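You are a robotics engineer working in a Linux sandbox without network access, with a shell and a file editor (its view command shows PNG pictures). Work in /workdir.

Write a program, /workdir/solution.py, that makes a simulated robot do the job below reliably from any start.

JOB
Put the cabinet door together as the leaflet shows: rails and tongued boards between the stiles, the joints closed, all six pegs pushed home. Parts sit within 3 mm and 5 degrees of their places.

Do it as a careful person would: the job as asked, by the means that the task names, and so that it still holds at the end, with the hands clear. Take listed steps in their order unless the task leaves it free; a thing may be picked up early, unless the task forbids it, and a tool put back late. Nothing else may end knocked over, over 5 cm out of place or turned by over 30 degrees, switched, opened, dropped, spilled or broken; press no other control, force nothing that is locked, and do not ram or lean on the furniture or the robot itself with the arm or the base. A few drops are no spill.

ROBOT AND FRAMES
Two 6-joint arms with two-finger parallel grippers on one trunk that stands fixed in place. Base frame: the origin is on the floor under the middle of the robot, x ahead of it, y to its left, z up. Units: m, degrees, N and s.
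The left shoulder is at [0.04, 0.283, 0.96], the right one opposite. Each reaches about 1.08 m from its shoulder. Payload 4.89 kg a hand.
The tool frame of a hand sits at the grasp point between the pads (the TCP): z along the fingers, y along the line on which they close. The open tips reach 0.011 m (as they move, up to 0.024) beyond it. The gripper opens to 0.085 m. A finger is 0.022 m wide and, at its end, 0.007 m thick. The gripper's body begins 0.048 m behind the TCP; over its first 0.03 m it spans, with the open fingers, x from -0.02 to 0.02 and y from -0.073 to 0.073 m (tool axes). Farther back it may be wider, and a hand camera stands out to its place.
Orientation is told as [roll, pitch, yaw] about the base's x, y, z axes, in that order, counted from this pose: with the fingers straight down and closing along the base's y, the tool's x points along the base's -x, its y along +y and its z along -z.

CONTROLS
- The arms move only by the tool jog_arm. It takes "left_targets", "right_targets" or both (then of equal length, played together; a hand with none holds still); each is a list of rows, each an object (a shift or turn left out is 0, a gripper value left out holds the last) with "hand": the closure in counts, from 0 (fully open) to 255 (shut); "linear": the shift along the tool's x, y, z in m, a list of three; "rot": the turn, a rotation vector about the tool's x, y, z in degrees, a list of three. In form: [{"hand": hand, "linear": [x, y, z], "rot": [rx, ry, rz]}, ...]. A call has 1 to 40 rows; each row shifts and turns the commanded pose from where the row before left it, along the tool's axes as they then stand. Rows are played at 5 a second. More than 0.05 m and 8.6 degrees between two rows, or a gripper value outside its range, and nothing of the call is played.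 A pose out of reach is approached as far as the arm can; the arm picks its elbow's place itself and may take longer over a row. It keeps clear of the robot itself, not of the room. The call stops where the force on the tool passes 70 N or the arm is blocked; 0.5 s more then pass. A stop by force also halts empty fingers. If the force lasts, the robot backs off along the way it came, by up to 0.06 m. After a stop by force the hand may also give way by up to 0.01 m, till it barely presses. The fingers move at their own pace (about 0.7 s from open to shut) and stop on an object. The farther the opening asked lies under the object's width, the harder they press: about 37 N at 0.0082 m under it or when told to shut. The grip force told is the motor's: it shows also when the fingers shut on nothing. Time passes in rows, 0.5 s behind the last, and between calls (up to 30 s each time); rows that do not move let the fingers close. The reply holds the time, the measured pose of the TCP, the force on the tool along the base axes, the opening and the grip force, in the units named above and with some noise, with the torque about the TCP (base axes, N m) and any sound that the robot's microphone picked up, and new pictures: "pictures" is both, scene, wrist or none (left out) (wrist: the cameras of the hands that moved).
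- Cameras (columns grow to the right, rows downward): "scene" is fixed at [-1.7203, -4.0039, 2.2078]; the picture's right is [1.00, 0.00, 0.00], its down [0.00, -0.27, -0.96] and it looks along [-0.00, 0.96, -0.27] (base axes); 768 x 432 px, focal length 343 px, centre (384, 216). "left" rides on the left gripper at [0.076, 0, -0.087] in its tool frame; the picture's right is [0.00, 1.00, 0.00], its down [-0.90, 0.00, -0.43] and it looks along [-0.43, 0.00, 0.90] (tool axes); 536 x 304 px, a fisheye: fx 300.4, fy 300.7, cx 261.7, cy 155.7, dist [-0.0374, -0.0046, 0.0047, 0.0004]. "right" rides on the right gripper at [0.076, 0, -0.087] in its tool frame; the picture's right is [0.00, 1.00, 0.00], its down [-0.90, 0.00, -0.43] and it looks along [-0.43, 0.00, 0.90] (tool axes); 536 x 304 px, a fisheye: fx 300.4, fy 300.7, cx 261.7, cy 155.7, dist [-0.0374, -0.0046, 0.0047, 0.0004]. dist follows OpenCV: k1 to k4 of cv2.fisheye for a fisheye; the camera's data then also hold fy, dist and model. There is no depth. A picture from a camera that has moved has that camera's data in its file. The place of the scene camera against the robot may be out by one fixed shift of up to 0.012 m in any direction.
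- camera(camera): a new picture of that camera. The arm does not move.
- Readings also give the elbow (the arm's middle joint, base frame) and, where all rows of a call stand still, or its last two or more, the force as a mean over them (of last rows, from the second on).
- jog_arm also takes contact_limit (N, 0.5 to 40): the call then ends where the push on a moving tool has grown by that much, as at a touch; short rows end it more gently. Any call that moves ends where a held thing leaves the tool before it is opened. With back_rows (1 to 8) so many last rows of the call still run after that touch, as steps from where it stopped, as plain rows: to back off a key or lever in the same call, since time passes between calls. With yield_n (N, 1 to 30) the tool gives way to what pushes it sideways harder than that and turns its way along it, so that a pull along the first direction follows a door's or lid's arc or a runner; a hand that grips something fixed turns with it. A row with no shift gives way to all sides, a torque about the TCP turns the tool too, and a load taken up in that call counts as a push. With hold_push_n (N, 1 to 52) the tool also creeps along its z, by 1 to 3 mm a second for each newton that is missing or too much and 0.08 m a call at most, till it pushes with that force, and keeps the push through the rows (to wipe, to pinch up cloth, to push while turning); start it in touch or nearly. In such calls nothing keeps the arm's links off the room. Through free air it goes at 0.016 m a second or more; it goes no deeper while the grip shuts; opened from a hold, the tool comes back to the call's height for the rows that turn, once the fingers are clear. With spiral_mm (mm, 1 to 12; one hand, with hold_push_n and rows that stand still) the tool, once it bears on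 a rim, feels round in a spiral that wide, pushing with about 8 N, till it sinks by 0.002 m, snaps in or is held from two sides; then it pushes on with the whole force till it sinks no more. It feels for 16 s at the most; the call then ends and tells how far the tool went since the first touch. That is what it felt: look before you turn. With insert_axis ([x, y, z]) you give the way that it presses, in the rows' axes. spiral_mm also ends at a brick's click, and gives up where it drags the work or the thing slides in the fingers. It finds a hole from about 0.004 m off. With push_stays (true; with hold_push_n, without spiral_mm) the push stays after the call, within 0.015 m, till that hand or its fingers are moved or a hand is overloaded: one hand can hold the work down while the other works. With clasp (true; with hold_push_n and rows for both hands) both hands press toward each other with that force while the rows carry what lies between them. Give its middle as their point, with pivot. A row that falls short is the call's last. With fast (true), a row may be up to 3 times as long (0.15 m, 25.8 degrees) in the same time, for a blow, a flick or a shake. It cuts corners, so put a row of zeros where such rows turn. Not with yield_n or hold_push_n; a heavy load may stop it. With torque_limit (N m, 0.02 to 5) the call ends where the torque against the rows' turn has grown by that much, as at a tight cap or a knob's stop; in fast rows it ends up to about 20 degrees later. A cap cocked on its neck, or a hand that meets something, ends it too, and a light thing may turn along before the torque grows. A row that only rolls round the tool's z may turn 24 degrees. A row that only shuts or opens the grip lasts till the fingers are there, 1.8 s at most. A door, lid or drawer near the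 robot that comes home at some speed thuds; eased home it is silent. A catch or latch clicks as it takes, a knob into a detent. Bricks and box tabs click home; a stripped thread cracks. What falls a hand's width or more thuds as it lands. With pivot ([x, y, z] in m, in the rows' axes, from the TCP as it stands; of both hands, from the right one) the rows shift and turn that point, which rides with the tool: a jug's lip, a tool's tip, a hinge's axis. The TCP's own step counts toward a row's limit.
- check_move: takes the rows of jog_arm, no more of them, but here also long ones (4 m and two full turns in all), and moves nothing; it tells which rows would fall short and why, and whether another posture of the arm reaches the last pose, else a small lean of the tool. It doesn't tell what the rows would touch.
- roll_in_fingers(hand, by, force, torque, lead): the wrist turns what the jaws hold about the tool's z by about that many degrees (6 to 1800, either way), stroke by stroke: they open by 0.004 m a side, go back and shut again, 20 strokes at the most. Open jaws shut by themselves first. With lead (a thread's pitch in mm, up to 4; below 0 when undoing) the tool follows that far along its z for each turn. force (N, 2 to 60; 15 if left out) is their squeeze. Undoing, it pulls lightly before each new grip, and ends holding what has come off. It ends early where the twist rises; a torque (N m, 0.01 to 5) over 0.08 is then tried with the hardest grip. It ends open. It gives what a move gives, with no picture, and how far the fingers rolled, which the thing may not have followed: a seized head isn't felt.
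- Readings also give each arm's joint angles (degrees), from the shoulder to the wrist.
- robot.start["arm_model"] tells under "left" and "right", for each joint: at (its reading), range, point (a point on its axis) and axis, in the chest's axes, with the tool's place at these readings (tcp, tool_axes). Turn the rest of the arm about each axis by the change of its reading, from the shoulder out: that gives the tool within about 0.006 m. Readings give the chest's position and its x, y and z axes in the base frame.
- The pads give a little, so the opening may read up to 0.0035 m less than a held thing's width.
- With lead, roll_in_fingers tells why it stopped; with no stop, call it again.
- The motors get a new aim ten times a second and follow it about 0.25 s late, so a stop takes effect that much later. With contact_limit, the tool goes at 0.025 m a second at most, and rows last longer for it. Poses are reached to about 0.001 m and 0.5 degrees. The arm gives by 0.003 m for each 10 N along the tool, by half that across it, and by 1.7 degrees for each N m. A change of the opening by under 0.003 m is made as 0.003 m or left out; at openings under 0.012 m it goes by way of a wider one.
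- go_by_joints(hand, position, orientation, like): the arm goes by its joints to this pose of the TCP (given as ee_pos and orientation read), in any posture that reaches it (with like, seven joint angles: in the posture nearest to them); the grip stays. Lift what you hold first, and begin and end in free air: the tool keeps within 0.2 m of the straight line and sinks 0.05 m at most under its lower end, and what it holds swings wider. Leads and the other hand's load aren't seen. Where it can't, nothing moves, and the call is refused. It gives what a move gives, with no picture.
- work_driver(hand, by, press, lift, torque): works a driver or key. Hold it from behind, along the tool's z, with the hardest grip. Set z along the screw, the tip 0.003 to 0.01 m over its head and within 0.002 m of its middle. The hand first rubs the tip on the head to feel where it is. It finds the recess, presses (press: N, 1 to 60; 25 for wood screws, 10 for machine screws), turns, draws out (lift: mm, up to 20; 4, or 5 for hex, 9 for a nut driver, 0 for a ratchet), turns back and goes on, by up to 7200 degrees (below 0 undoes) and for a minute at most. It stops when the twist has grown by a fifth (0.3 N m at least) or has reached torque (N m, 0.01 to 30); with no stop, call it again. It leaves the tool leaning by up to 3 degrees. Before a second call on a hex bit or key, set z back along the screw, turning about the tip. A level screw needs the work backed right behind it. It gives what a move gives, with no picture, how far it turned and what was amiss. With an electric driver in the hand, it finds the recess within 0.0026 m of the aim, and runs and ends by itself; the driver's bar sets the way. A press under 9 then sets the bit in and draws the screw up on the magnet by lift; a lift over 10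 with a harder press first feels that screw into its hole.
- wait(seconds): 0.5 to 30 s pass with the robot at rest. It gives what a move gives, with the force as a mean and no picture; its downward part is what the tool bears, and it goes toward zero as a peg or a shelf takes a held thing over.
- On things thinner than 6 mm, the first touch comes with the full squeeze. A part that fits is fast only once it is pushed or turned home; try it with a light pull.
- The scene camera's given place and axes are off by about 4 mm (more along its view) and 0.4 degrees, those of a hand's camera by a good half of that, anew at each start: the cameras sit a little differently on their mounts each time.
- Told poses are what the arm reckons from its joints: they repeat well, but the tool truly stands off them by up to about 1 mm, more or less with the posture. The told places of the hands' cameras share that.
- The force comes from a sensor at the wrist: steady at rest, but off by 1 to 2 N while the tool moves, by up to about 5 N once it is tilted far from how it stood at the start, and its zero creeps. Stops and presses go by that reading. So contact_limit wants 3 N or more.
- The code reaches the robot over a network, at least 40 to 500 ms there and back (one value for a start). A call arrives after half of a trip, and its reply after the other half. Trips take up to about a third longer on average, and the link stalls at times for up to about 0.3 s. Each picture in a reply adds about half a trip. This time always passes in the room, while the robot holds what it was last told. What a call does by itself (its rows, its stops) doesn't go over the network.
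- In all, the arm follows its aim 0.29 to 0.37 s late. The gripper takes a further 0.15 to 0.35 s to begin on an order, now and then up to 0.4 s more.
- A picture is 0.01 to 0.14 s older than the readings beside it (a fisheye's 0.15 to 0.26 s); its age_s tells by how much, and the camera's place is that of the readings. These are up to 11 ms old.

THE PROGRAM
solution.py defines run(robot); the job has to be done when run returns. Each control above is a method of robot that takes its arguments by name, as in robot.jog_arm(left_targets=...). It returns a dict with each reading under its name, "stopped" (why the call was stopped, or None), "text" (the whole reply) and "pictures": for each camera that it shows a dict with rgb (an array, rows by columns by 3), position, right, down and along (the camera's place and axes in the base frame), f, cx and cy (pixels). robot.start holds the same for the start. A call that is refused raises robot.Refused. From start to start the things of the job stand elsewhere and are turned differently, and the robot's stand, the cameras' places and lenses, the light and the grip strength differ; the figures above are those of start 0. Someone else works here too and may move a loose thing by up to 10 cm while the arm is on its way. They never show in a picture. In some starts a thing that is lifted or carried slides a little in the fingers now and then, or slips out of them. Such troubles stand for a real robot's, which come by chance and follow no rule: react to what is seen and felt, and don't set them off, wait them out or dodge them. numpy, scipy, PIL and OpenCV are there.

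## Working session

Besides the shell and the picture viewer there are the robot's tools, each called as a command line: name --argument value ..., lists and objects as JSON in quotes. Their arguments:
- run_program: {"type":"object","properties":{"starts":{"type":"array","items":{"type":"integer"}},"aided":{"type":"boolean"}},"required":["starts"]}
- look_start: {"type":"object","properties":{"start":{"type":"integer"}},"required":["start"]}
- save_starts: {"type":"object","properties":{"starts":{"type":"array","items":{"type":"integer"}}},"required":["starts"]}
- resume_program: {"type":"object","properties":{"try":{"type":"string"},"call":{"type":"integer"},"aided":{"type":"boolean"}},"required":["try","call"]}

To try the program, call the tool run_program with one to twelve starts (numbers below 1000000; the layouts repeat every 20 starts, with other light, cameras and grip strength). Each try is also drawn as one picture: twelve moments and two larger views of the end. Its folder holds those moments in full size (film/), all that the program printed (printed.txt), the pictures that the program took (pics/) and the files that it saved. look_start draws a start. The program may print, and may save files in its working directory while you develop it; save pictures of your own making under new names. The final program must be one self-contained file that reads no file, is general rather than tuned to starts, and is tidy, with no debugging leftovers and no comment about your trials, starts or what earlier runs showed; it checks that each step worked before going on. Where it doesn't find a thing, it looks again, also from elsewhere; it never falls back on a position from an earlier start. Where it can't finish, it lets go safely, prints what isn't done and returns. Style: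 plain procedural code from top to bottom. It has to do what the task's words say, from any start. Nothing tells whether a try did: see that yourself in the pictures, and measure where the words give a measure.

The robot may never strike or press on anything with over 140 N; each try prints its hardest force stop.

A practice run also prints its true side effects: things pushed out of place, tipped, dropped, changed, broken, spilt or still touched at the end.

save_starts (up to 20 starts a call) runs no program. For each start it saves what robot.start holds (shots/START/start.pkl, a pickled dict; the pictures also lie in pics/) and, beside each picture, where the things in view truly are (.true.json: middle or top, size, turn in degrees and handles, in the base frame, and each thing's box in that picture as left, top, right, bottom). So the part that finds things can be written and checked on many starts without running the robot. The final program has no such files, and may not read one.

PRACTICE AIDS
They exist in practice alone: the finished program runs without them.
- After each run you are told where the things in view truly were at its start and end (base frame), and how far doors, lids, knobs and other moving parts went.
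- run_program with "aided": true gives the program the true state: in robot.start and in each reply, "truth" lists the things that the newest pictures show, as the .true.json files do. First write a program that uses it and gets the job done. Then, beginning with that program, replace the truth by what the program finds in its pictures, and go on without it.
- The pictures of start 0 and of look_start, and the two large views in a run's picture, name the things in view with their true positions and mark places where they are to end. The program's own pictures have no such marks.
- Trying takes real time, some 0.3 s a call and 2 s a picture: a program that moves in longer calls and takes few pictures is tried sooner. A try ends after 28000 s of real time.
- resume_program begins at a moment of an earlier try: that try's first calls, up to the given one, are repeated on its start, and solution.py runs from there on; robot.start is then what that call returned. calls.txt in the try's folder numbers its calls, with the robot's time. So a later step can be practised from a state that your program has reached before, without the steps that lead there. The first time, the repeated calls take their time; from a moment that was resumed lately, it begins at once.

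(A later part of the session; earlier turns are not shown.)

View /workdir/runs/002_start1/pics/000_scene.png

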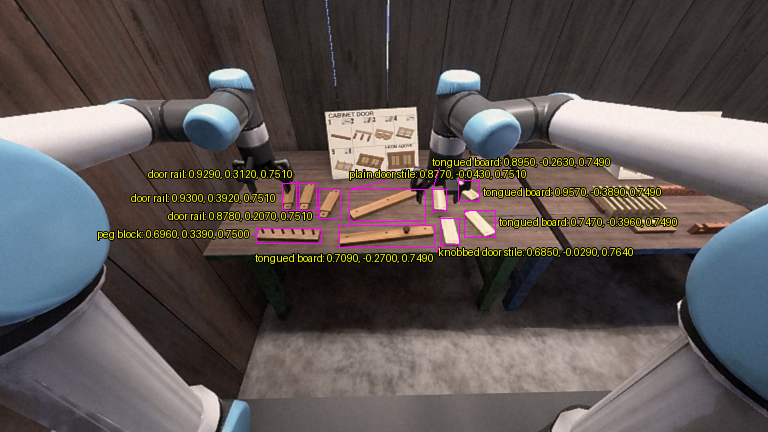

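```bash
cd /workdir; mkdir -p dev; cat > dev/survey.py <<'E'
import pickle, json, numpy as np
from PIL import Image
for s in range(20):
    d=pickle.load(open(f'shots/{s}/start.pkl','rb'))
    print('== start',s,d['left_ee_pos'],d['left_orientation'],d['right_ee_pos'],d['right_orientation'],d['chest position'],d['chest axes'][0], [k for k in d if 'head' in k])
    for c,p in d['pictures'].items():
        print('  ',c,p['rgb'].shape,np.round(p['position'],3),np.round(p['along'],2),p['f'],p['cx'],p['cy'],p.get('dist'))
    th={}
    for c in ['scene','left','right']:
        for t in json.load(open(f'shots/{s}/pics/000_{c}.true.json'))['things']:
            th[(t['name'],tuple(t['centre']))]=t
    for k in sorted(th):
        t=th[k]
        if 'peg'==t['name'][-3:] : continue
        print('     ',t['name'],t['centre'],t['size'],t['yaw'],t['tilt'])
    print('     pegs',sum(1 for k in th if k[0]=='door peg'))
for g in range(2):
  im=Image.new('RGB',(768*2,432*5))
  for i in range(10):
    s=g*10+i
    im.paste(Image.open(f'shots/{s}/pics/000_scene.png'),((i%2)*768,(i//2)*432))
  im.save(f'dev/scenes{g}.png')
E
python3 dev/survey.py
```

```text
== start 0 [0.5164, 0.2201, 1.02] [0.1, -0.1, 0.0] [0.5392, -0.1526, 1.0683] [0.0, 0.0, -0.1] [0.0001, 0.0001, 0.9602] [1.0, -0.0004, 0.0] []
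   scene (432, 768, 3) [-1.72  -4.004  2.208] [-0.    0.96 -0.27] 342.9 384.0 216.0 None
   right (304, 536, 3) [ 0.463 -0.153  1.155] [ 0.43  0.   -0.9 ] 300.4 261.7 155.7 [-0.0374 -0.0046  0.0047  0.0004]
   left (304, 536, 3) [0.441 0.221 1.108] [ 0.43  0.   -0.9 ] 300.4 261.7 155.7 [-0.0374 -0.0046  0.0047  0.0004]
      door rail [0.83, 0.314, 0.751] [0.044, 0.18, 0.022] -92.0 0
      door rail [0.847, 0.244, 0.751] [0.044, 0.18, 0.022] -92.0 0
      door rail [0.935, 0.172, 0.751] [0.044, 0.18, 0.022] -89.0 0
      knobbed door stile [0.683, -0.067, 0.764] [0.352, 0.044, 0.048] -87.0 0
      peg block [0.675, 0.263, 0.75] [0.228, 0.048, 0.02] -87.0 0
      plain door stile [0.88, -0.103, 0.751] [0.352, 0.044, 0.022] 120.0 0
      tongued board [0.742, -0.325, 0.749] [0.051, 0.136, 0.018] -89.0 0
      tongued board [0.753, -0.444, 0.749] [0.051, 0.136, 0.018] -91.0 0
      tongued board [0.912, -0.329, 0.749] [0.051, 0.136, 0.018] -94.0 0
      tongued board [0.938, -0.42, 0.749] [0.051, 0.136, 0.018] -88.0 0
     pegs 6
== start 1 [0.6039, 0.2995, 1.0374] [0.0, 0.0, 0.0] [0.5393, -0.1545, 1.0508] [0.0, 0.0, -0.1] [0.0001, -0.0001, 0.9601] [1.0, -0.0004, 0.0] ['head pan, tilt']
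   scene (432, 768, 3) [ 0.006 -0.002  1.503] [ 0.73 -0.02 -0.68] 267.3 384.0 216.0 None
   right (304, 536, 3) [ 0.463 -0.155  1.138] [ 0.43  0.   -0.9 ] 300.4 261.7 155.7 [-0.0374 -0.0046  0.0047  0.0004]
   left (304, 536, 3) [0.529 0.299 1.125] [ 0.43  0.   -0.9 ] 300.4 261.7 155.7 [-0.0374 -0.0046  0.0047  0.0004]
      door rail [0.878, 0.207, 0.751] [0.044, 0.18, 0.022] -103.0 0
      door rail [0.929, 0.312, 0.751] [0.044, 0.18, 0.022] -91.0 0
      door rail [0.93, 0.392, 0.751] [0.044, 0.18, 0.022] -83.0 0
      knobbed door stile [0.685, -0.029, 0.764] [0.352, 0.044, 0.048] -83.0 0
      peg block [0.696, 0.339, 0.75] [0.228, 0.048, 0.02] -93.0 0
      plain door stile [0.877, -0.043, 0.751] [0.352, 0.044, 0.022] 119.0 0
      tongued board [0.709, -0.27, 0.749] [0.051, 0.136, 0.018] -91.0 0
      tongued board [0.747, -0.396, 0.749] [0.051, 0.136, 0.018] -69.0 0
      tongued board [0.895, -0.263, 0.749] [0.051, 0.136, 0.018] -96.0 0
      tongued board [0.957, -0.389, 0.749] [0.051, 0.136, 0.018] -61.0 0
     pegs 6
== start 2 [0.6938, 0.3729, 1.0356] [0.0, 0.1, -0.1] [0.6886, -0.3583, 1.0444] [-0.2, -0.1, 0.0] [0.0, 0.0002, 0.9599] [1.0, -0.0004, 0.0] ['head pan, tilt']
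   scene (432, 768, 3) [ 0.006 -0.006  1.502] [ 0.72 -0.05 -0.69] 300.8 384.0 216.0 None
   right (304, 536, 3) [ 0.613 -0.358  1.131] [ 0.43 -0.   -0.9 ] 300.4 261.7 155.7 [-0.0374 -0.0046  0.0047  0.0004]
   left (304, 536, 3) [0.618 0.372 1.123] [ 0.43 -0.   -0.9 ] 300.4 261.7 155.7 [-0.0374 -0.0046  0.0047  0.0004]
      door rail [0.838, 0.318, 0.751] [0.044, 0.18, 0.022] 55.0 0
      door rail [0.868, 0.127, 0.751] [0.044, 0.18, 0.022] -91.0 0
      door rail [0.944, 0.201, 0.751] [0.044, 0.18, 0.022] -91.0 0
      knobbed door stile [0.704, -0.134, 0.764] [0.352, 0.044, 0.048] -92.0 0
      peg block [0.701, 0.197, 0.75] [0.228, 0.048, 0.02] -84.0 0
      plain door stile [0.873, -0.094, 0.751] [0.352, 0.044, 0.022] -108.0 0
      tongued board [0.728, -0.44, 0.749] [0.051, 0.136, 0.018] -101.0 0
      tongued board [0.741, -0.358, 0.749] [0.051, 0.136, 0.018] -91.0 0
      tongued board [0.923, -0.324, 0.749] [0.051, 0.136, 0.018] -93.0 0
      tongued board [0.978, -0.467, 0.749] [0.051, 0.136, 0.018] -126.0 0
     pegs 6
== start 3 [0.6393, 0.402, 1.0652] [0.0, 0.0, 0.0] [0.5381, -0.1573, 1.0314] [0.0, 0.0, -0.1] [0.0, 0.0001, 0.9601] [1.0, -0.0004, 0.0] ['head pan, tilt']
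   scene (432, 768, 3) [ 0.006 -0.     1.502] [ 0.73 -0.   -0.69] 305.1 384.0 216.0 None
   right (304, 536, 3) [ 0.462 -0.158  1.118] [ 0.43 -0.   -0.9 ] 300.4 261.7 155.7 [-0.0374 -0.0046  0.0047  0.0004]
   left (304, 536, 3) [0.562 0.402 1.153] [ 0.43 -0.   -0.9 ] 300.4 261.7 155.7 [-0.0374 -0.0046  0.0047  0.0004]
      door rail [0.863, 0.166, 0.751] [0.044, 0.18, 0.022] -90.0 0
      door rail [0.876, 0.374, 0.751] [0.044, 0.18, 0.022] -60.0 0
      door rail [0.888, 0.244, 0.751] [0.044, 0.18, 0.022] -83.0 0
      knobbed door stile [0.664, -0.067, 0.764] [0.352, 0.044, 0.048] -87.0 0
      peg block [0.7, 0.262, 0.75] [0.228, 0.048, 0.02] -105.0 0
      plain door stile [0.884, -0.019, 0.751] [0.352, 0.044, 0.022] 42.0 0
      tongued board [0.749, -0.341, 0.749] [0.051, 0.136, 0.018] -87.0 0
      tongued board [0.762, -0.459, 0.749] [0.051, 0.136, 0.018] -101.0 0
      tongued board [0.911, -0.268, 0.749] [0.051, 0.136, 0.018] -97.0 0
      tongued board [0.964, -0.459, 0.749] [0.051, 0.136, 0.018] -85.0 0
     pegs 6
== start 4 [0.5642, 0.3319, 1.0083] [0.0, 0.0, 0.0] [0.5304, -0.1813, 1.0803] [0.0, 0.1, 0.0] [0.0001, -0.0001, 0.9599] [1.0, 0.0, 0.0] ['head pan, tilt']
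   scene (432, 768, 3) [ 0.005 -0.01   1.501] [ 0.71 -0.08 -0.7 ] 260.0 384.0 216.0 None
   right (304, 536, 3) [ 0.455 -0.182  1.167] [ 0.43 -0.   -0.9 ] 300.4 261.7 155.7 [-0.0374 -0.0046  0.0047  0.0004]
   left (304, 536, 3) [0.489 0.331 1.096] [ 0.43 -0.   -0.9 ] 300.4 261.7 155.7 [-0.0374 -0.0046  0.0047  0.0004]
      door rail [0.892, 0.138, 0.751] [0.044, 0.18, 0.022] 118.0 0
      door rail [0.904, 0.354, 0.751] [0.044, 0.18, 0.022] -74.0 0
      door rail [0.913, 0.25, 0.751] [0.044, 0.18, 0.022] -93.0 0
      knobbed door stile [0.727, -0.063, 0.764] [0.352, 0.044, 0.048] -84.0 0
      peg block [0.692, 0.291, 0.75] [0.228, 0.048, 0.02] -85.0 0
      plain door stile [0.924, -0.115, 0.751] [0.352, 0.044, 0.022] -128.0 0
      tongued board [0.721, -0.343, 0.749] [0.051, 0.136, 0.018] -88.0 0
      tongued board [0.727, -0.421, 0.749] [0.051, 0.136, 0.018] -82.0 0
      tongued board [0.891, -0.311, 0.749] [0.051, 0.136, 0.018] -91.0 0
      tongued board [0.953, -0.43, 0.749] [0.051, 0.136, 0.018] -100.0 0
     pegs 6
== start 5 [0.5948, 0.2489, 1.0786] [0.0, 0.1, 0.0] [0.5452, -0.2545, 1.0743] [0.0, 0.0, -0.1] [0.0001, -0.0003, 0.9602] [1.0, -0.0004, 0.0] ['head pan, tilt']
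   scene (432, 768, 3) [ 0.003 -0.013  1.498] [ 0.69 -0.1  -0.72] 270.5 384.0 216.0 None
   right (304, 536, 3) [ 0.47  -0.254  1.161] [ 0.43 -0.   -0.9 ] 300.4 261.7 155.7 [-0.0374 -0.0046  0.0047  0.0004]
   left (304, 536, 3) [0.52  0.249 1.166] [ 0.43 -0.   -0.9 ] 300.4 261.7 155.7 [-0.0374 -0.0046  0.0047  0.0004]
      door rail [0.829, 0.243, 0.751] [0.044, 0.18, 0.022] -93.0 0
      door rail [0.848, 0.163, 0.751] [0.044, 0.18, 0.022] -94.0 0
      door rail [0.975, 0.38, 0.751] [0.044, 0.18, 0.022] -83.0 0
      knobbed door stile [0.782, -0.102, 0.764] [0.352, 0.044, 0.048] 99.0 0
      peg block [0.674, 0.27, 0.75] [0.228, 0.048, 0.02] -85.0 0
      plain door stile [0.919, -0.062, 0.751] [0.352, 0.044, 0.022] -94.0 0
      tongued board [0.724, -0.332, 0.749] [0.051, 0.136, 0.018] -81.0 0
      tongued board [0.735, -0.457, 0.749] [0.051, 0.136, 0.018] -77.0 0
      tongued board [0.971, -0.446, 0.749] [0.051, 0.136, 0.018] -91.0 0
      tongued board [1.018, -0.308, 0.749] [0.051, 0.136, 0.018] -107.0 0
     pegs 6
== start 6 [0.6626, 0.3713, 1.0337] [0.0, 0.0, -0.1] [0.5455, -0.129, 1.0804] [0.1, -0.1, 0.0] [-0.0001, -0.0001, 0.9599] [1.0, -0.0004, 0.0] ['head pan, tilt']
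   scene (432, 768, 3) [ 0.005 -0.01   1.502] [ 0.72 -0.08 -0.69] 262.6 384.0 216.0 None
   right (304, 536, 3) [ 0.47  -0.129  1.167] [ 0.43 -0.   -0.9 ] 300.4 261.7 155.7 [-0.0374 -0.0046  0.0047  0.0004]
   left (304, 536, 3) [0.587 0.372 1.121] [ 0.43 -0.   -0.9 ] 300.4 261.7 155.7 [-0.0374 -0.0046  0.0047  0.0004]
      door rail [0.899, 0.29, 0.751] [0.044, 0.18, 0.022] -87.0 0
      door rail [0.909, 0.182, 0.751] [0.044, 0.18, 0.022] -87.0 0
      door rail [0.971, 0.416, 0.751] [0.044, 0.18, 0.022] -56.0 0
      knobbed door stile [0.678, -0.052, 0.764] [0.352, 0.044, 0.048] -90.0 0
      peg block [0.685, 0.279, 0.75] [0.228, 0.048, 0.02] -78.0 0
      plain door stile [0.91, -0.038, 0.751] [0.352, 0.044, 0.022] 116.0 0
      tongued board [0.735, -0.28, 0.749] [0.051, 0.136, 0.018] -82.0 0
      tongued board [0.748, -0.397, 0.749] [0.051, 0.136, 0.018] -63.0 0
      tongued board [0.899, -0.27, 0.749] [0.051, 0.136, 0.018] -75.0 0
      tongued board [0.945, -0.395, 0.749] [0.051, 0.136, 0.018] -86.0 0
     pegs 6
== start 7 [0.6761, 0.2501, 1.0655] [0.0, 0.0, -0.1] [0.5366, -0.1621, 1.0273] [0.0, -0.1, 0.1] [0.0001, -0.0, 0.9601] [1.0, -0.0004, 0.0] ['head pan, tilt']
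   scene (432, 768, 3) [ 0.006 -0.009  1.502] [ 0.72 -0.07 -0.69] 337.6 384.0 216.0 None
   right (304, 536, 3) [ 0.461 -0.162  1.114] [ 0.43 -0.   -0.9 ] 300.4 261.7 155.7 [-0.0374 -0.0046  0.0047  0.0004]
   left (304, 536, 3) [0.601 0.251 1.153] [ 0.43 -0.   -0.9 ] 300.4 261.7 155.7 [-0.0374 -0.0046  0.0047  0.0004]
      door rail [0.881, 0.211, 0.751] [0.044, 0.18, 0.022] -91.0 0
      door rail [0.895, 0.312, 0.751] [0.044, 0.18, 0.022] -87.0 0
      door rail [0.955, 0.123, 0.751] [0.044, 0.18, 0.022] -86.0 0
      knobbed door stile [0.67, -0.103, 0.764] [0.352, 0.044, 0.048] -93.0 0
      peg block [0.696, 0.206, 0.75] [0.228, 0.048, 0.02] -86.0 0
      plain door stile [0.893, -0.072, 0.751] [0.352, 0.044, 0.022] -38.0 0
      tongued board [0.707, -0.353, 0.749] [0.051, 0.136, 0.018] -79.0 0
      tongued board [0.738, -0.482, 0.749] [0.051, 0.136, 0.018] -72.0 0
      tongued board [0.948, -0.501, 0.749] [0.051, 0.136, 0.018] -66.0 0
      tongued board [1.011, -0.251, 0.749] [0.051, 0.136, 0.018] -101.0 0
     pegs 6
== start 8 [0.6151, 0.3067, 1.0358] [0.0, 0.0, -0.1] [0.5415, -0.1444, 1.0517] [0.0, 0.0, 0.0] [-0.0002, -0.0, 0.9601] [1.0, -0.0004, 0.0] ['head pan, tilt']
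   scene (432, 768, 3) [0.006 0.006 1.501] [ 0.72  0.05 -0.69] 257.9 384.0 216.0 None
   right (304, 536, 3) [ 0.466 -0.144  1.138] [ 0.43 -0.   -0.9 ] 300.4 261.7 155.7 [-0.0374 -0.0046  0.0047  0.0004]
   left (304, 536, 3) [0.539 0.307 1.124] [ 0.43 -0.   -0.9 ] 300.4 261.7 155.7 [-0.0374 -0.0046  0.0047  0.0004]
      door rail [0.916, 0.285, 0.751] [0.044, 0.18, 0.022] -96.0 0
      door rail [0.924, 0.215, 0.751] [0.044, 0.18, 0.022] -91.0 0
      door rail [0.93, 0.391, 0.751] [0.044, 0.18, 0.022] -72.0 0
      knobbed door stile [0.811, -0.003, 0.764] [0.352, 0.044, 0.048] -95.0 0
      peg block [0.753, 0.306, 0.75] [0.228, 0.048, 0.02] -76.0 0
      plain door stile [1.014, -0.024, 0.751] [0.352, 0.044, 0.022] -78.0 0
      tongued board [0.763, -0.246, 0.749] [0.051, 0.136, 0.018] -92.0 0
      tongued board [0.856, -0.441, 0.749] [0.051, 0.136, 0.018] -96.0 0
      tongued board [0.944, -0.356, 0.749] [0.051, 0.136, 0.018] -87.0 0
      tongued board [0.982, -0.273, 0.749] [0.051, 0.136, 0.018] -80.0 0
     pegs 6
== start 9 [0.508, 0.2366, 1.065] [0.0, 0.0, 0.0] [0.6078, -0.1949, 1.0241] [0.1, 0.0, -0.1] [0.0001, 0.0002, 0.96] [1.0, -0.0004, 0.0] []
   scene (432, 768, 3) [-0.734 -3.232  2.32 ] [ 0.38  0.84 -0.39] 593.5 384.0 216.0 None
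   right (304, 536, 3) [ 0.532 -0.195  1.111] [ 0.43  0.   -0.9 ] 300.4 261.7 155.7 [-0.0374 -0.0046  0.0047  0.0004]
   left (304, 536, 3) [0.433 0.236 1.152] [ 0.43 -0.   -0.9 ] 300.4 261.7 155.7 [-0.0374 -0.0046  0.0047  0.0004]
      door rail [0.842, 0.257, 0.751] [0.044, 0.18, 0.022] -87.0 0
      door rail [0.871, 0.171, 0.751] [0.044, 0.18, 0.022] -89.0 0
      door rail [0.902, 0.337, 0.751] [0.044, 0.18, 0.022] -84.0 0
      knobbed door stile [0.701, -0.084, 0.764] [0.352, 0.044, 0.048] -101.0 0
      peg block [0.689, 0.262, 0.75] [0.228, 0.048, 0.02] -83.0 0
      plain door stile [0.887, -0.049, 0.751] [0.352, 0.044, 0.022] 122.0 0
      tongued board [0.726, -0.314, 0.749] [0.051, 0.136, 0.018] -84.0 0
      tongued board [0.829, -0.491, 0.749] [0.051, 0.136, 0.018] -89.0 0
      tongued board [0.885, -0.413, 0.749] [0.051, 0.136, 0.018] -94.0 0
      tongued board [0.892, -0.312, 0.749] [0.051, 0.136, 0.018] -111.0 0
     pegs 6
== start 10 [0.609, 0.357, 1.0375] [0.0, 0.0, -0.1] [0.7062, -0.2244, 0.9903] [0.1, 0.0, -0.1] [0.0001, 0.0001, 0.9599] [1.0, -0.0004, 0.0] ['head pan, tilt']
   scene (432, 768, 3) [ 0.005 -0.008  1.501] [ 0.71 -0.07 -0.7 ] 356.5 384.0 216.0 None
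   right (304, 536, 3) [ 0.631 -0.224  1.077] [ 0.43  0.   -0.9 ] 300.4 261.7 155.7 [-0.0374 -0.0046  0.0047  0.0004]
   left (304, 536, 3) [0.534 0.357 1.125] [ 0.43 -0.   -0.9 ] 300.4 261.7 155.7 [-0.0374 -0.0046  0.0047  0.0004]
      door rail [0.874, 0.161, 0.751] [0.044, 0.18, 0.022] -90.0 0
      door rail [0.905, 0.345, 0.751] [0.044, 0.18, 0.022] -102.0 0
      door rail [0.925, 0.241, 0.751] [0.044, 0.18, 0.022] -89.0 0
      knobbed door stile [0.668, -0.081, 0.764] [0.352, 0.044, 0.048] -88.0 0
      peg block [0.71, 0.275, 0.75] [0.228, 0.048, 0.02] -97.0 0
      plain door stile [0.873, -0.038, 0.751] [0.352, 0.044, 0.022] -122.0 0
      tongued board [0.752, -0.317, 0.749] [0.051, 0.136, 0.018] -97.0 0
      tongued board [0.756, -0.443, 0.749] [0.051, 0.136, 0.018] -91.0 0
      tongued board [0.921, -0.45, 0.749] [0.051, 0.136, 0.018] -95.0 0
      tongued board [0.977, -0.295, 0.749] [0.051, 0.136, 0.018] -57.0 0
     pegs 6
== start 11 [0.6485, 0.2737, 1.0804] [0.0, 0.0, -0.1] [0.5554, -0.233, 1.0335] [0.0, -0.1, -0.2] [0.0001, -0.0001, 0.96] [1.0, -0.0004, 0.0] ['head pan, tilt']
   scene (432, 768, 3) [0.006 0.002 1.502] [ 0.73  0.01 -0.69] 311.8 384.0 216.0 None
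   right (304, 536, 3) [ 0.479 -0.232  1.12 ] [ 0.43 -0.   -0.9 ] 300.4 261.7 155.7 [-0.0374 -0.0046  0.0047  0.0004]
   left (304, 536, 3) [0.573 0.275 1.168] [ 0.43 -0.   -0.9 ] 300.4 261.7 155.7 [-0.0374 -0.0046  0.0047  0.0004]
      door rail [0.877, 0.167, 0.751] [0.044, 0.18, 0.022] -90.0 0
      door rail [0.877, 0.236, 0.751] [0.044, 0.18, 0.022] -93.0 0
      door rail [0.927, 0.359, 0.751] [0.044, 0.18, 0.022] -76.0 0
      knobbed door stile [0.668, -0.093, 0.764] [0.352, 0.044, 0.048] -93.0 0
      peg block [0.725, 0.315, 0.75] [0.228, 0.048, 0.02] -92.0 0
      plain door stile [0.89, -0.036, 0.751] [0.352, 0.044, 0.022] -52.0 0
      tongued board [0.728, -0.329, 0.749] [0.051, 0.136, 0.018] -99.0 0
      tongued board [0.757, -0.448, 0.749] [0.051, 0.136, 0.018] -94.0 0
      tongued board [0.902, -0.261, 0.749] [0.051, 0.136, 0.018] -89.0 0
      tongued board [0.981, -0.428, 0.749] [0.051, 0.136, 0.018] -80.0 0
     pegs 6
== start 12 [0.5698, 0.3395, 1.0795] [0.1, 0.0, -0.1] [0.6151, -0.2428, 1.0851] [0.0, 0.0, 0.0] [-0.0001, 0.0, 0.9601] [1.0, -0.0004, 0.0] []
   scene (432, 768, 3) [-2.817 -3.826  2.285] [ 0.66  0.71 -0.26] 593.5 384.0 216.0 None
   right (304, 536, 3) [ 0.539 -0.243  1.172] [ 0.43  0.   -0.9 ] 300.4 261.7 155.7 [-0.0374 -0.0046  0.0047  0.0004]
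   left (304, 536, 3) [0.495 0.339 1.167] [ 0.43  0.   -0.9 ] 300.4 261.7 155.7 [-0.0374 -0.0046  0.0047  0.0004]
      door rail [0.888, 0.377, 0.751] [0.044, 0.18, 0.022] -78.0 0
      door rail [0.894, 0.143, 0.751] [0.044, 0.18, 0.022] -102.0 0
      door rail [0.936, 0.247, 0.751] [0.044, 0.18, 0.022] -101.0 0
      knobbed door stile [0.674, -0.081, 0.764] [0.352, 0.044, 0.048] -85.0 0
      peg block [0.708, 0.304, 0.75] [0.228, 0.048, 0.02] -81.0 0
      plain door stile [0.864, -0.076, 0.751] [0.352, 0.044, 0.022] 123.0 0
      tongued board [0.722, -0.335, 0.749] [0.051, 0.136, 0.018] -94.0 0
      tongued board [0.766, -0.467, 0.749] [0.051, 0.136, 0.018] -91.0 0
      tongued board [0.931, -0.318, 0.749] [0.051, 0.136, 0.018] -115.0 0
      tongued board [1.01, -0.445, 0.749] [0.051, 0.136, 0.018] -93.0 0
     pegs 6
== start 13 [0.5751, 0.2746, 1.0444] [-0.1, 0.0, 0.0] [0.5406, -0.149, 1.0002] [0.0, 0.0, 0.0] [-0.0001, 0.0001, 0.9599] [1.0, -0.0004, 0.0] ['head pan, tilt']
   scene (432, 768, 3) [ 0.006 -0.002  1.502] [ 0.72 -0.02 -0.69] 272.2 384.0 216.0 None
   right (304, 536, 3) [ 0.465 -0.149  1.087] [ 0.43 -0.   -0.9 ] 300.4 261.7 155.7 [-0.0374 -0.0046  0.0047  0.0004]
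   left (304, 536, 3) [0.5   0.276 1.132] [ 0.43 -0.   -0.9 ] 300.4 261.7 155.7 [-0.0374 -0.0046  0.0047  0.0004]
      door rail [0.841, 0.17, 0.751] [0.044, 0.18, 0.022] -85.0 0
      door rail [0.862, 0.258, 0.751] [0.044, 0.18, 0.022] -87.0 0
      door rail [0.948, 0.364, 0.751] [0.044, 0.18, 0.022] -103.0 0
      knobbed door stile [0.697, -0.066, 0.764] [0.352, 0.044, 0.048] -83.0 0
      peg block [0.677, 0.274, 0.75] [0.228, 0.048, 0.02] -81.0 0
      plain door stile [0.92, -0.097, 0.751] [0.352, 0.044, 0.022] -74.0 0
      tongued board [0.709, -0.416, 0.749] [0.051, 0.136, 0.018] -76.0 0
      tongued board [0.717, -0.302, 0.749] [0.051, 0.136, 0.018] -105.0 0
      tongued board [0.878, -0.329, 0.749] [0.051, 0.136, 0.018] -91.0 0
      tongued board [0.959, -0.431, 0.749] [0.051, 0.136, 0.018] -116.0 0
     pegs 6
== start 14 [0.6687, 0.3324, 1.0357] [0.0, 0.1, 0.0] [0.5922, -0.2324, 1.019] [0.0, 0.0, 0.0] [0.0001, 0.0001, 0.9601] [1.0, -0.0004, 0.0] []
   scene (432, 768, 3) [-2.189 -4.522  2.19 ] [ 0.02  0.97 -0.23] 386.0 384.0 216.0 None
   right (304, 536, 3) [ 0.517 -0.232  1.106] [ 0.43 -0.   -0.9 ] 300.4 261.7 155.7 [-0.0374 -0.0046  0.0047  0.0004]
   left (304, 536, 3) [0.594 0.333 1.124] [ 0.43 -0.   -0.9 ] 300.4 261.7 155.7 [-0.0374 -0.0046  0.0047  0.0004]
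      door rail [0.86, 0.17, 0.751] [0.044, 0.18, 0.022] -89.0 0
      door rail [0.86, 0.375, 0.751] [0.044, 0.18, 0.022] -102.0 0
      door rail [0.881, 0.247, 0.751] [0.044, 0.18, 0.022] -101.0 0
      knobbed door stile [0.722, -0.104, 0.764] [0.352, 0.044, 0.048] -100.0 0
      peg block [0.698, 0.288, 0.75] [0.228, 0.048, 0.02] -82.0 0
      plain door stile [0.944, -0.053, 0.751] [0.352, 0.044, 0.022] -103.0 0
      tongued board [0.747, -0.444, 0.749] [0.051, 0.136, 0.018] -94.0 0
      tongued board [0.75, -0.325, 0.749] [0.051, 0.136, 0.018] -88.0 0
      tongued board [0.908, -0.316, 0.749] [0.051, 0.136, 0.018] -87.0 0
      tongued board [0.977, -0.426, 0.749] [0.051, 0.136, 0.018] -68.0 0
     pegs 6
== start 15 [0.5812, 0.2511, 1.0326] [0.0, 0.0, 0.0] [0.5154, -0.2204, 1.0306] [0.0, -0.1, 0.0] [0.0, 0.0001, 0.9601] [1.0, -0.0004, 0.0] []
   scene (432, 768, 3) [-1.146 -3.466  2.251] [ 0.47  0.82 -0.33] 593.5 384.0 216.0 None
   right (304, 536, 3) [ 0.439 -0.22   1.117] [ 0.43  0.   -0.9 ] 300.4 261.7 155.7 [-0.0374 -0.0046  0.0047  0.0004]
   left (304, 536, 3) [0.506 0.252 1.12 ] [ 0.43 -0.   -0.9 ] 300.4 261.7 155.7 [-0.0374 -0.0046  0.0047  0.0004]
      door rail [0.91, 0.11, 0.751] [0.044, 0.18, 0.022] -101.0 0
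      door rail [0.941, 0.207, 0.751] [0.044, 0.18, 0.022] -89.0 0
      door rail [0.96, 0.308, 0.751] [0.044, 0.18, 0.022] -103.0 0
      knobbed door stile [0.713, -0.114, 0.764] [0.352, 0.044, 0.048] -90.0 0
      peg block [0.749, 0.195, 0.75] [0.228, 0.048, 0.02] -83.0 0
      plain door stile [0.941, -0.137, 0.751] [0.352, 0.044, 0.022] -88.0 0
      tongued board [0.773, -0.464, 0.749] [0.051, 0.136, 0.018] -88.0 0
      tongued board [0.78, -0.368, 0.749] [0.051, 0.136, 0.018] -95.0 0
      tongued board [0.936, -0.364, 0.749] [0.051, 0.136, 0.018] -96.0 0
      tongued board [1.016, -0.465, 0.749] [0.051, 0.136, 0.018] 104.0 0
     pegs 6
== start 16 [0.707, 0.3515, 1.0274] [0.0, 0.0, 0.0] [0.5154, -0.221, 1.0509] [0.0, -0.1, -0.1] [0.0001, -0.0, 0.9601] [1.0, -0.0004, 0.0] []
   scene (432, 768, 3) [-1.405 -3.95   2.17 ] [-0.04  0.97 -0.25] 346.8 384.0 216.0 None
   right (304, 536, 3) [ 0.44  -0.221  1.138] [ 0.43 -0.   -0.9 ] 300.4 261.7 155.7 [-0.0374 -0.0046  0.0047  0.0004]
   left (304, 536, 3) [0.631 0.351 1.115] [ 0.43 -0.   -0.9 ] 300.4 261.7 155.7 [-0.0374 -0.0046  0.0047  0.0004]
      door rail [0.893, 0.232, 0.751] [0.044, 0.18, 0.022] -78.0 0
      door rail [0.897, 0.314, 0.751] [0.044, 0.18, 0.022] -89.0 0
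      door rail [0.917, 0.143, 0.751] [0.044, 0.18, 0.022] -94.0 0
      knobbed door stile [0.727, -0.073, 0.764] [0.352, 0.044, 0.048] 88.0 0
      peg block [0.7, 0.24, 0.75] [0.228, 0.048, 0.02] -103.0 0
      plain door stile [0.895, -0.113, 0.751] [0.352, 0.044, 0.022] 59.0 0
      tongued board [0.732, -0.454, 0.749] [0.051, 0.136, 0.018] -80.0 0
      tongued board [0.763, -0.327, 0.749] [0.051, 0.136, 0.018] -82.0 0
      tongued board [0.957, -0.448, 0.749] [0.051, 0.136, 0.018] -95.0 0
      tongued board [0.985, -0.327, 0.749] [0.051, 0.136, 0.018] -84.0 0
     pegs 6
== start 17 [0.5881, 0.2541, 1.0535] [-0.1, 0.0, -0.1] [0.538, -0.1563, 1.02] [0.0, 0.0, -0.1] [0.0001, 0.0, 0.9601] [1.0, -0.0004, 0.0] []
   scene (432, 768, 3) [-1.993 -4.514  2.099] [ 0.    0.98 -0.19] 385.4 384.0 216.0 None
   right (304, 536, 3) [ 0.462 -0.156  1.106] [ 0.43 -0.   -0.9 ] 300.4 261.7 155.7 [-0.0374 -0.0046  0.0047  0.0004]
   left (304, 536, 3) [0.511 0.255 1.141] [ 0.43 -0.   -0.9 ] 300.4 261.7 155.7 [-0.0374 -0.0046  0.0047  0.0004]
      door rail [0.893, 0.173, 0.751] [0.044, 0.18, 0.022] -91.0 0
      door rail [0.899, 0.379, 0.751] [0.044, 0.18, 0.022] 107.0 0
      door rail [0.953, 0.248, 0.751] [0.044, 0.18, 0.022] -92.0 0
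      knobbed door stile [0.72, -0.053, 0.764] [0.352, 0.044, 0.048] -85.0 0
      peg block [0.729, 0.261, 0.75] [0.228, 0.048, 0.02] -92.0 0
      plain door stile [0.941, -0.028, 0.751] [0.352, 0.044, 0.022] -124.0 0
      tongued board [0.758, -0.304, 0.749] [0.051, 0.136, 0.018] -95.0 0
      tongued board [0.786, -0.42, 0.749] [0.051, 0.136, 0.018] -114.0 0
      tongued board [0.949, -0.341, 0.749] [0.051, 0.136, 0.018] -91.0 0
      tongued board [0.974, -0.443, 0.749] [0.051, 0.136, 0.018] -90.0 0
     pegs 6
== start 18 [0.2037, 0.7956, 1.0687] [0.1, 0.0, 0.0] [0.5582, 0.0527, 1.019] [0.0, 0.0, -0.1] [0.0, -0.0001, 0.9602] [1.0, 0.0, 0.0] []
   scene (432, 768, 3) [ 2.565 -4.462  2.184] [-0.76  0.62 -0.2 ] 442.1 384.0 216.0 None
   right (304, 536, 3) [0.482 0.053 1.106] [ 0.43  0.   -0.9 ] 300.4 261.7 155.7 [-0.0374 -0.0046  0.0047  0.0004]
   left (304, 536, 3) [0.128 0.796 1.156] [ 0.43  0.   -0.9 ] 300.4 261.7 155.7 [-0.0374 -0.0046  0.0047  0.0004]
      door rail [0.478, 0.829, 0.751] [0.044, 0.18, 0.022] -47.0 0
      door rail [0.501, 0.711, 0.751] [0.044, 0.18, 0.022] -52.0 0
      door rail [0.559, 0.658, 0.751] [0.044, 0.18, 0.022] -44.0 0
      knobbed door stile [0.648, 0.359, 0.764] [0.352, 0.044, 0.048] 114.0 0
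      peg block [0.385, 0.593, 0.75] [0.228, 0.048, 0.02] -60.0 0
      plain door stile [0.729, 0.521, 0.751] [0.352, 0.044, 0.022] -32.0 0
      tongued board [0.839, 0.215, 0.749] [0.051, 0.136, 0.018] -43.0 0
      tongued board [0.884, 0.142, 0.749] [0.051, 0.136, 0.018] -34.0 0
      tongued board [1.086, 0.35, 0.749] [0.051, 0.136, 0.018] -23.0 0
     pegs 6
== start 19 [0.6469, 0.408, 1.0509] [0.0, 0.0, 0.0] [0.663, -0.2391, 0.985] [0.0, 0.0, 0.0] [-0.0, -0.0, 0.9599] [1.0, -0.0004, 0.0] []
   scene (432, 768, 3) [-2.664 -4.136  2.113] [ 0.12  0.97 -0.2 ] 364.9 384.0 216.0 None
   right (304, 536, 3) [ 0.588 -0.239  1.072] [ 0.43  0.   -0.9 ] 300.4 261.7 155.7 [-0.0374 -0.0046  0.0047  0.0004]
   left (304, 536, 3) [0.572 0.408 1.138] [ 0.43  0.   -0.9 ] 300.4 261.7 155.7 [-0.0374 -0.0046  0.0047  0.0004]
      door rail [0.859, 0.297, 0.751] [0.044, 0.18, 0.022] -95.0 0
      door rail [0.9, 0.211, 0.751] [0.044, 0.18, 0.022] -102.0 0
      door rail [0.913, 0.411, 0.751] [0.044, 0.18, 0.022] -62.0 0
      knobbed door stile [0.749, -0.037, 0.764] [0.352, 0.044, 0.048] -98.0 0
      peg block [0.725, 0.345, 0.75] [0.228, 0.048, 0.02] -90.0 0
      plain door stile [0.932, -0.054, 0.751] [0.352, 0.044, 0.022] -80.0 0
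      tongued board [0.708, -0.283, 0.749] [0.051, 0.136, 0.018] -89.0 0
      tongued board [0.738, -0.377, 0.749] [0.051, 0.136, 0.018] -99.0 0
      tongued board [0.937, -0.365, 0.749] [0.051, 0.136, 0.018] -94.0 0
      tongued board [0.957, -0.281, 0.749] [0.051, 0.136, 0.018] -85.0 0
     pegs 6
```

View /workdir/dev/scenes0.png

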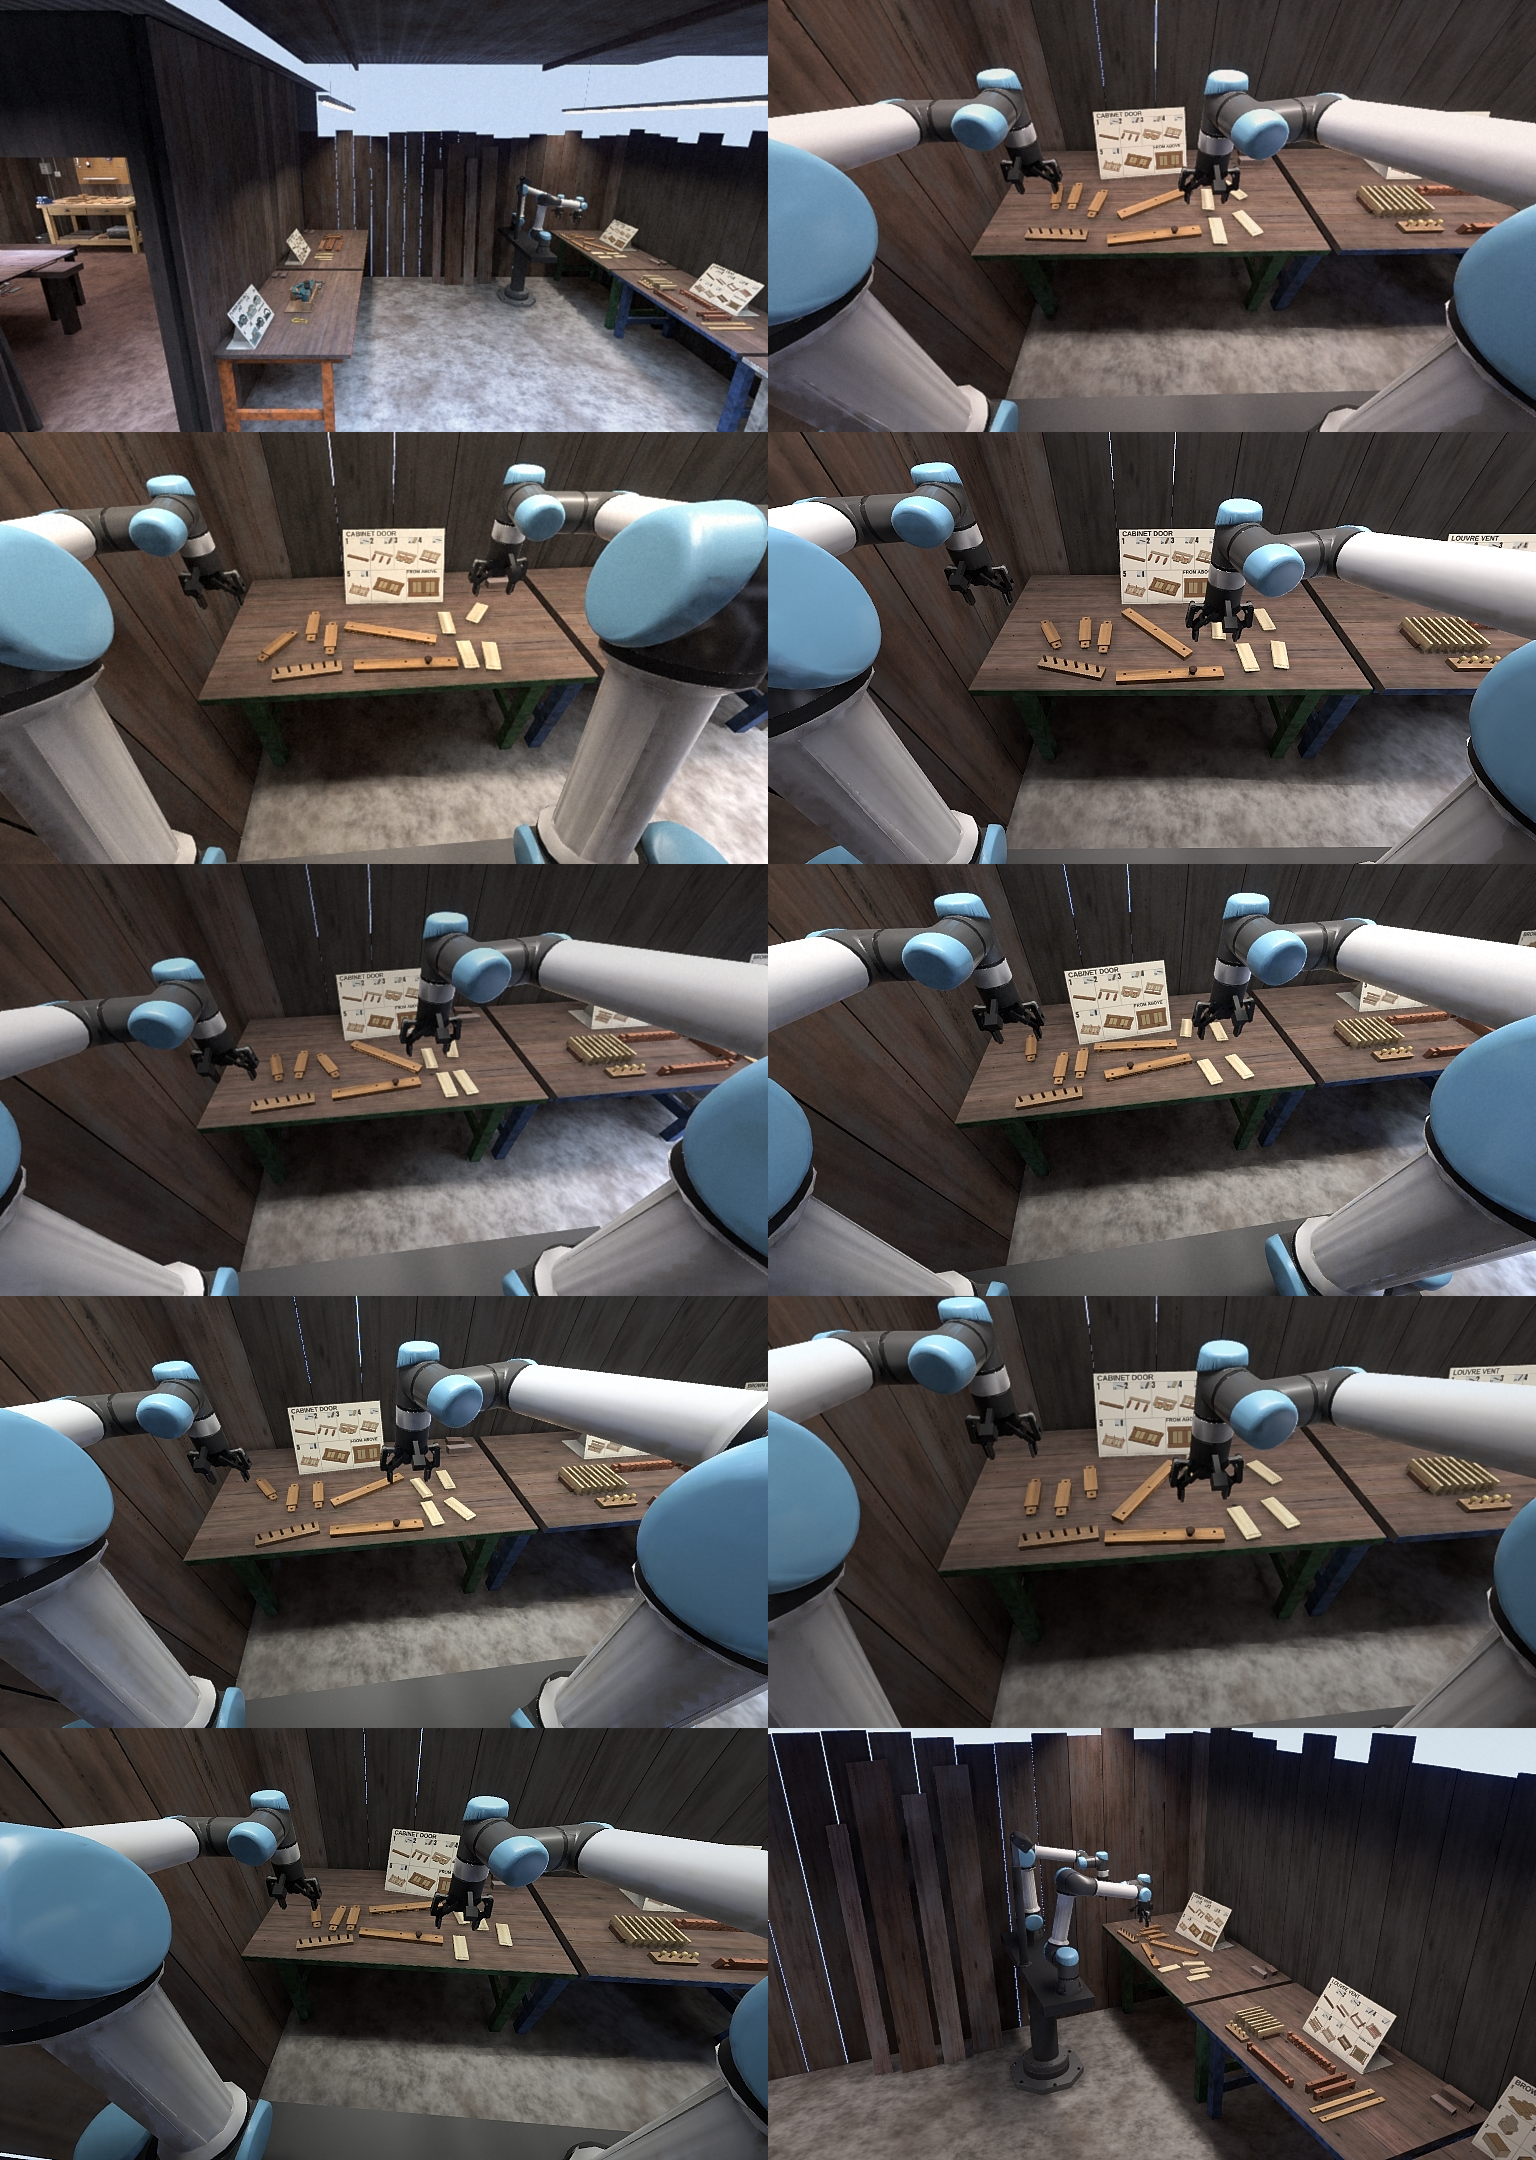

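```bash
cd /workdir; cat > dev/base0.py <<'E'
import numpy as np, pickle, cv2
from scipy.spatial.transform import Rotation as Rot
R0=np.diag([-1.,1,-1])
S={}
def rot_of(o): return Rot.from_euler('xyz',o,degrees=True).as_matrix()@R0
def pose(h): return np.array(S['r'][h+'_ee_pos']),rot_of(S['r'][h+'_orientation'])
def rows_to(p,R,p1,R1,step=0.04,astep=8,hand=None):
    rv=Rot.from_matrix(R.T@R1).as_rotvec(degrees=True)
    n=max(1,int(np.ceil(max(np.linalg.norm(p1-p)/step,np.linalg.norm(rv)/astep))))
    rows=[];Rc=R
    for i in range(n):
        row={'linear':(Rc.T@(p1-p)/n).tolist(),'rot':(rv/n).tolist()}
        if hand is not None: row['hand']=hand
        rows.append(row); Rc=Rc@Rot.from_rotvec(rv/n,degrees=True).as_matrix()
    return rows
def go(robot,h,p1,o,step=0.04,hand=None,**k):
    p,R=pose(h)
    R1=rot_of(o) if np.ndim(o)==1 else o
    rows=rows_to(p,R,np.array(p1,float),R1,step,hand=hand)
    for i in range(0,len(rows),40):
        S['r']=robot.jog_arm(**{h+'_targets':rows[i:i+40]},**k)
    r=S['r']
    print(h,'->',np.round(p1,4),'got',r[h+'_ee_pos'],r[h+'_orientation'],r[h+'_contact_force'],r[h+'_gripper_width'],r['stopped'],r['time'])
    return r
def snap(robot,h,name):
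    r=robot.camera(camera=h)
    pickle.dump({k:v for k,v in r.items()},open(name+'.pkl','wb'))
    return r
def aim(target,dist,pitch,yaw,roll=0):
    R=rot_of([roll,pitch,yaw])
    along=R@np.array([-0.43,0,0.903]); cam=np.array(target)-along*dist
    return cam-R@np.array([0.076,0,-0.087]),R
E
cat dev/base0.py > solution.py; cat >> solution.py <<'E'
def run(robot):
    S['r']=robot.start
    print(robot.start.keys())
    print([m for m in dir(robot) if not m.startswith('_')])
    r=go(robot,'right',[0.7,-0.1,1.0],[0,-35,0]); print(r['text']); 
    r=snap(robot,'right','a0'); print(r['text']); print(r.keys())
    go(robot,'right',[0.9,-0.1,1.0],[0,-35,0]); snap(robot,'right','a1')
    go(robot,'right',[0.95,-0.1,1.0],[0,-15,0]); snap(robot,'right','a2')
    go(robot,'right',[0.8,-0.1,1.0],[0,25,0]); snap(robot,'right','a3')
    # boards
    for i,(t,d,pi,ya) in enumerate([((0.742,-0.325,0.75),0.2,25,0),((0.742,-0.325,0.75),0.17,0,0),((0.69,-0.325,0.75),0.17,-20,0),((0.742,-0.325,0.75),0.19,-15,90),((0.742,-0.325,0.75),0.19,-15,-90),
        ((0.683,-0.067,0.75),0.25,25,0),((0.683,-0.067,0.75),0.22,-20,0),((0.683,-0.067,0.75),0.22,-20,170),((0.683,-0.2,0.75),0.22,-20,100),((0.88,-0.103,0.75),0.22,-20,30)]):
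        p,R=aim(t,d,pi,ya)
        go(robot,'right',p,R); snap(robot,'right','b%d'%i)
    go(robot,'right',[0.55,-0.4,1.0],[0,0,0])
    for i,(t,d,pi,ya) in enumerate([((0.83,0.314,0.75),0.2,25,0),((0.76,0.314,0.76),0.19,-15,0),((0.83,0.314,0.75),0.2,-15,-90),((0.675,0.263,0.76),0.2,0,0),((0.675,0.263,0.76),0.2,25,0)]):
        p,R=aim(t,d,pi,ya)
        go(robot,'left',p,R); snap(robot,'left','c%d'%i)
E
```

```text
(no output)
```

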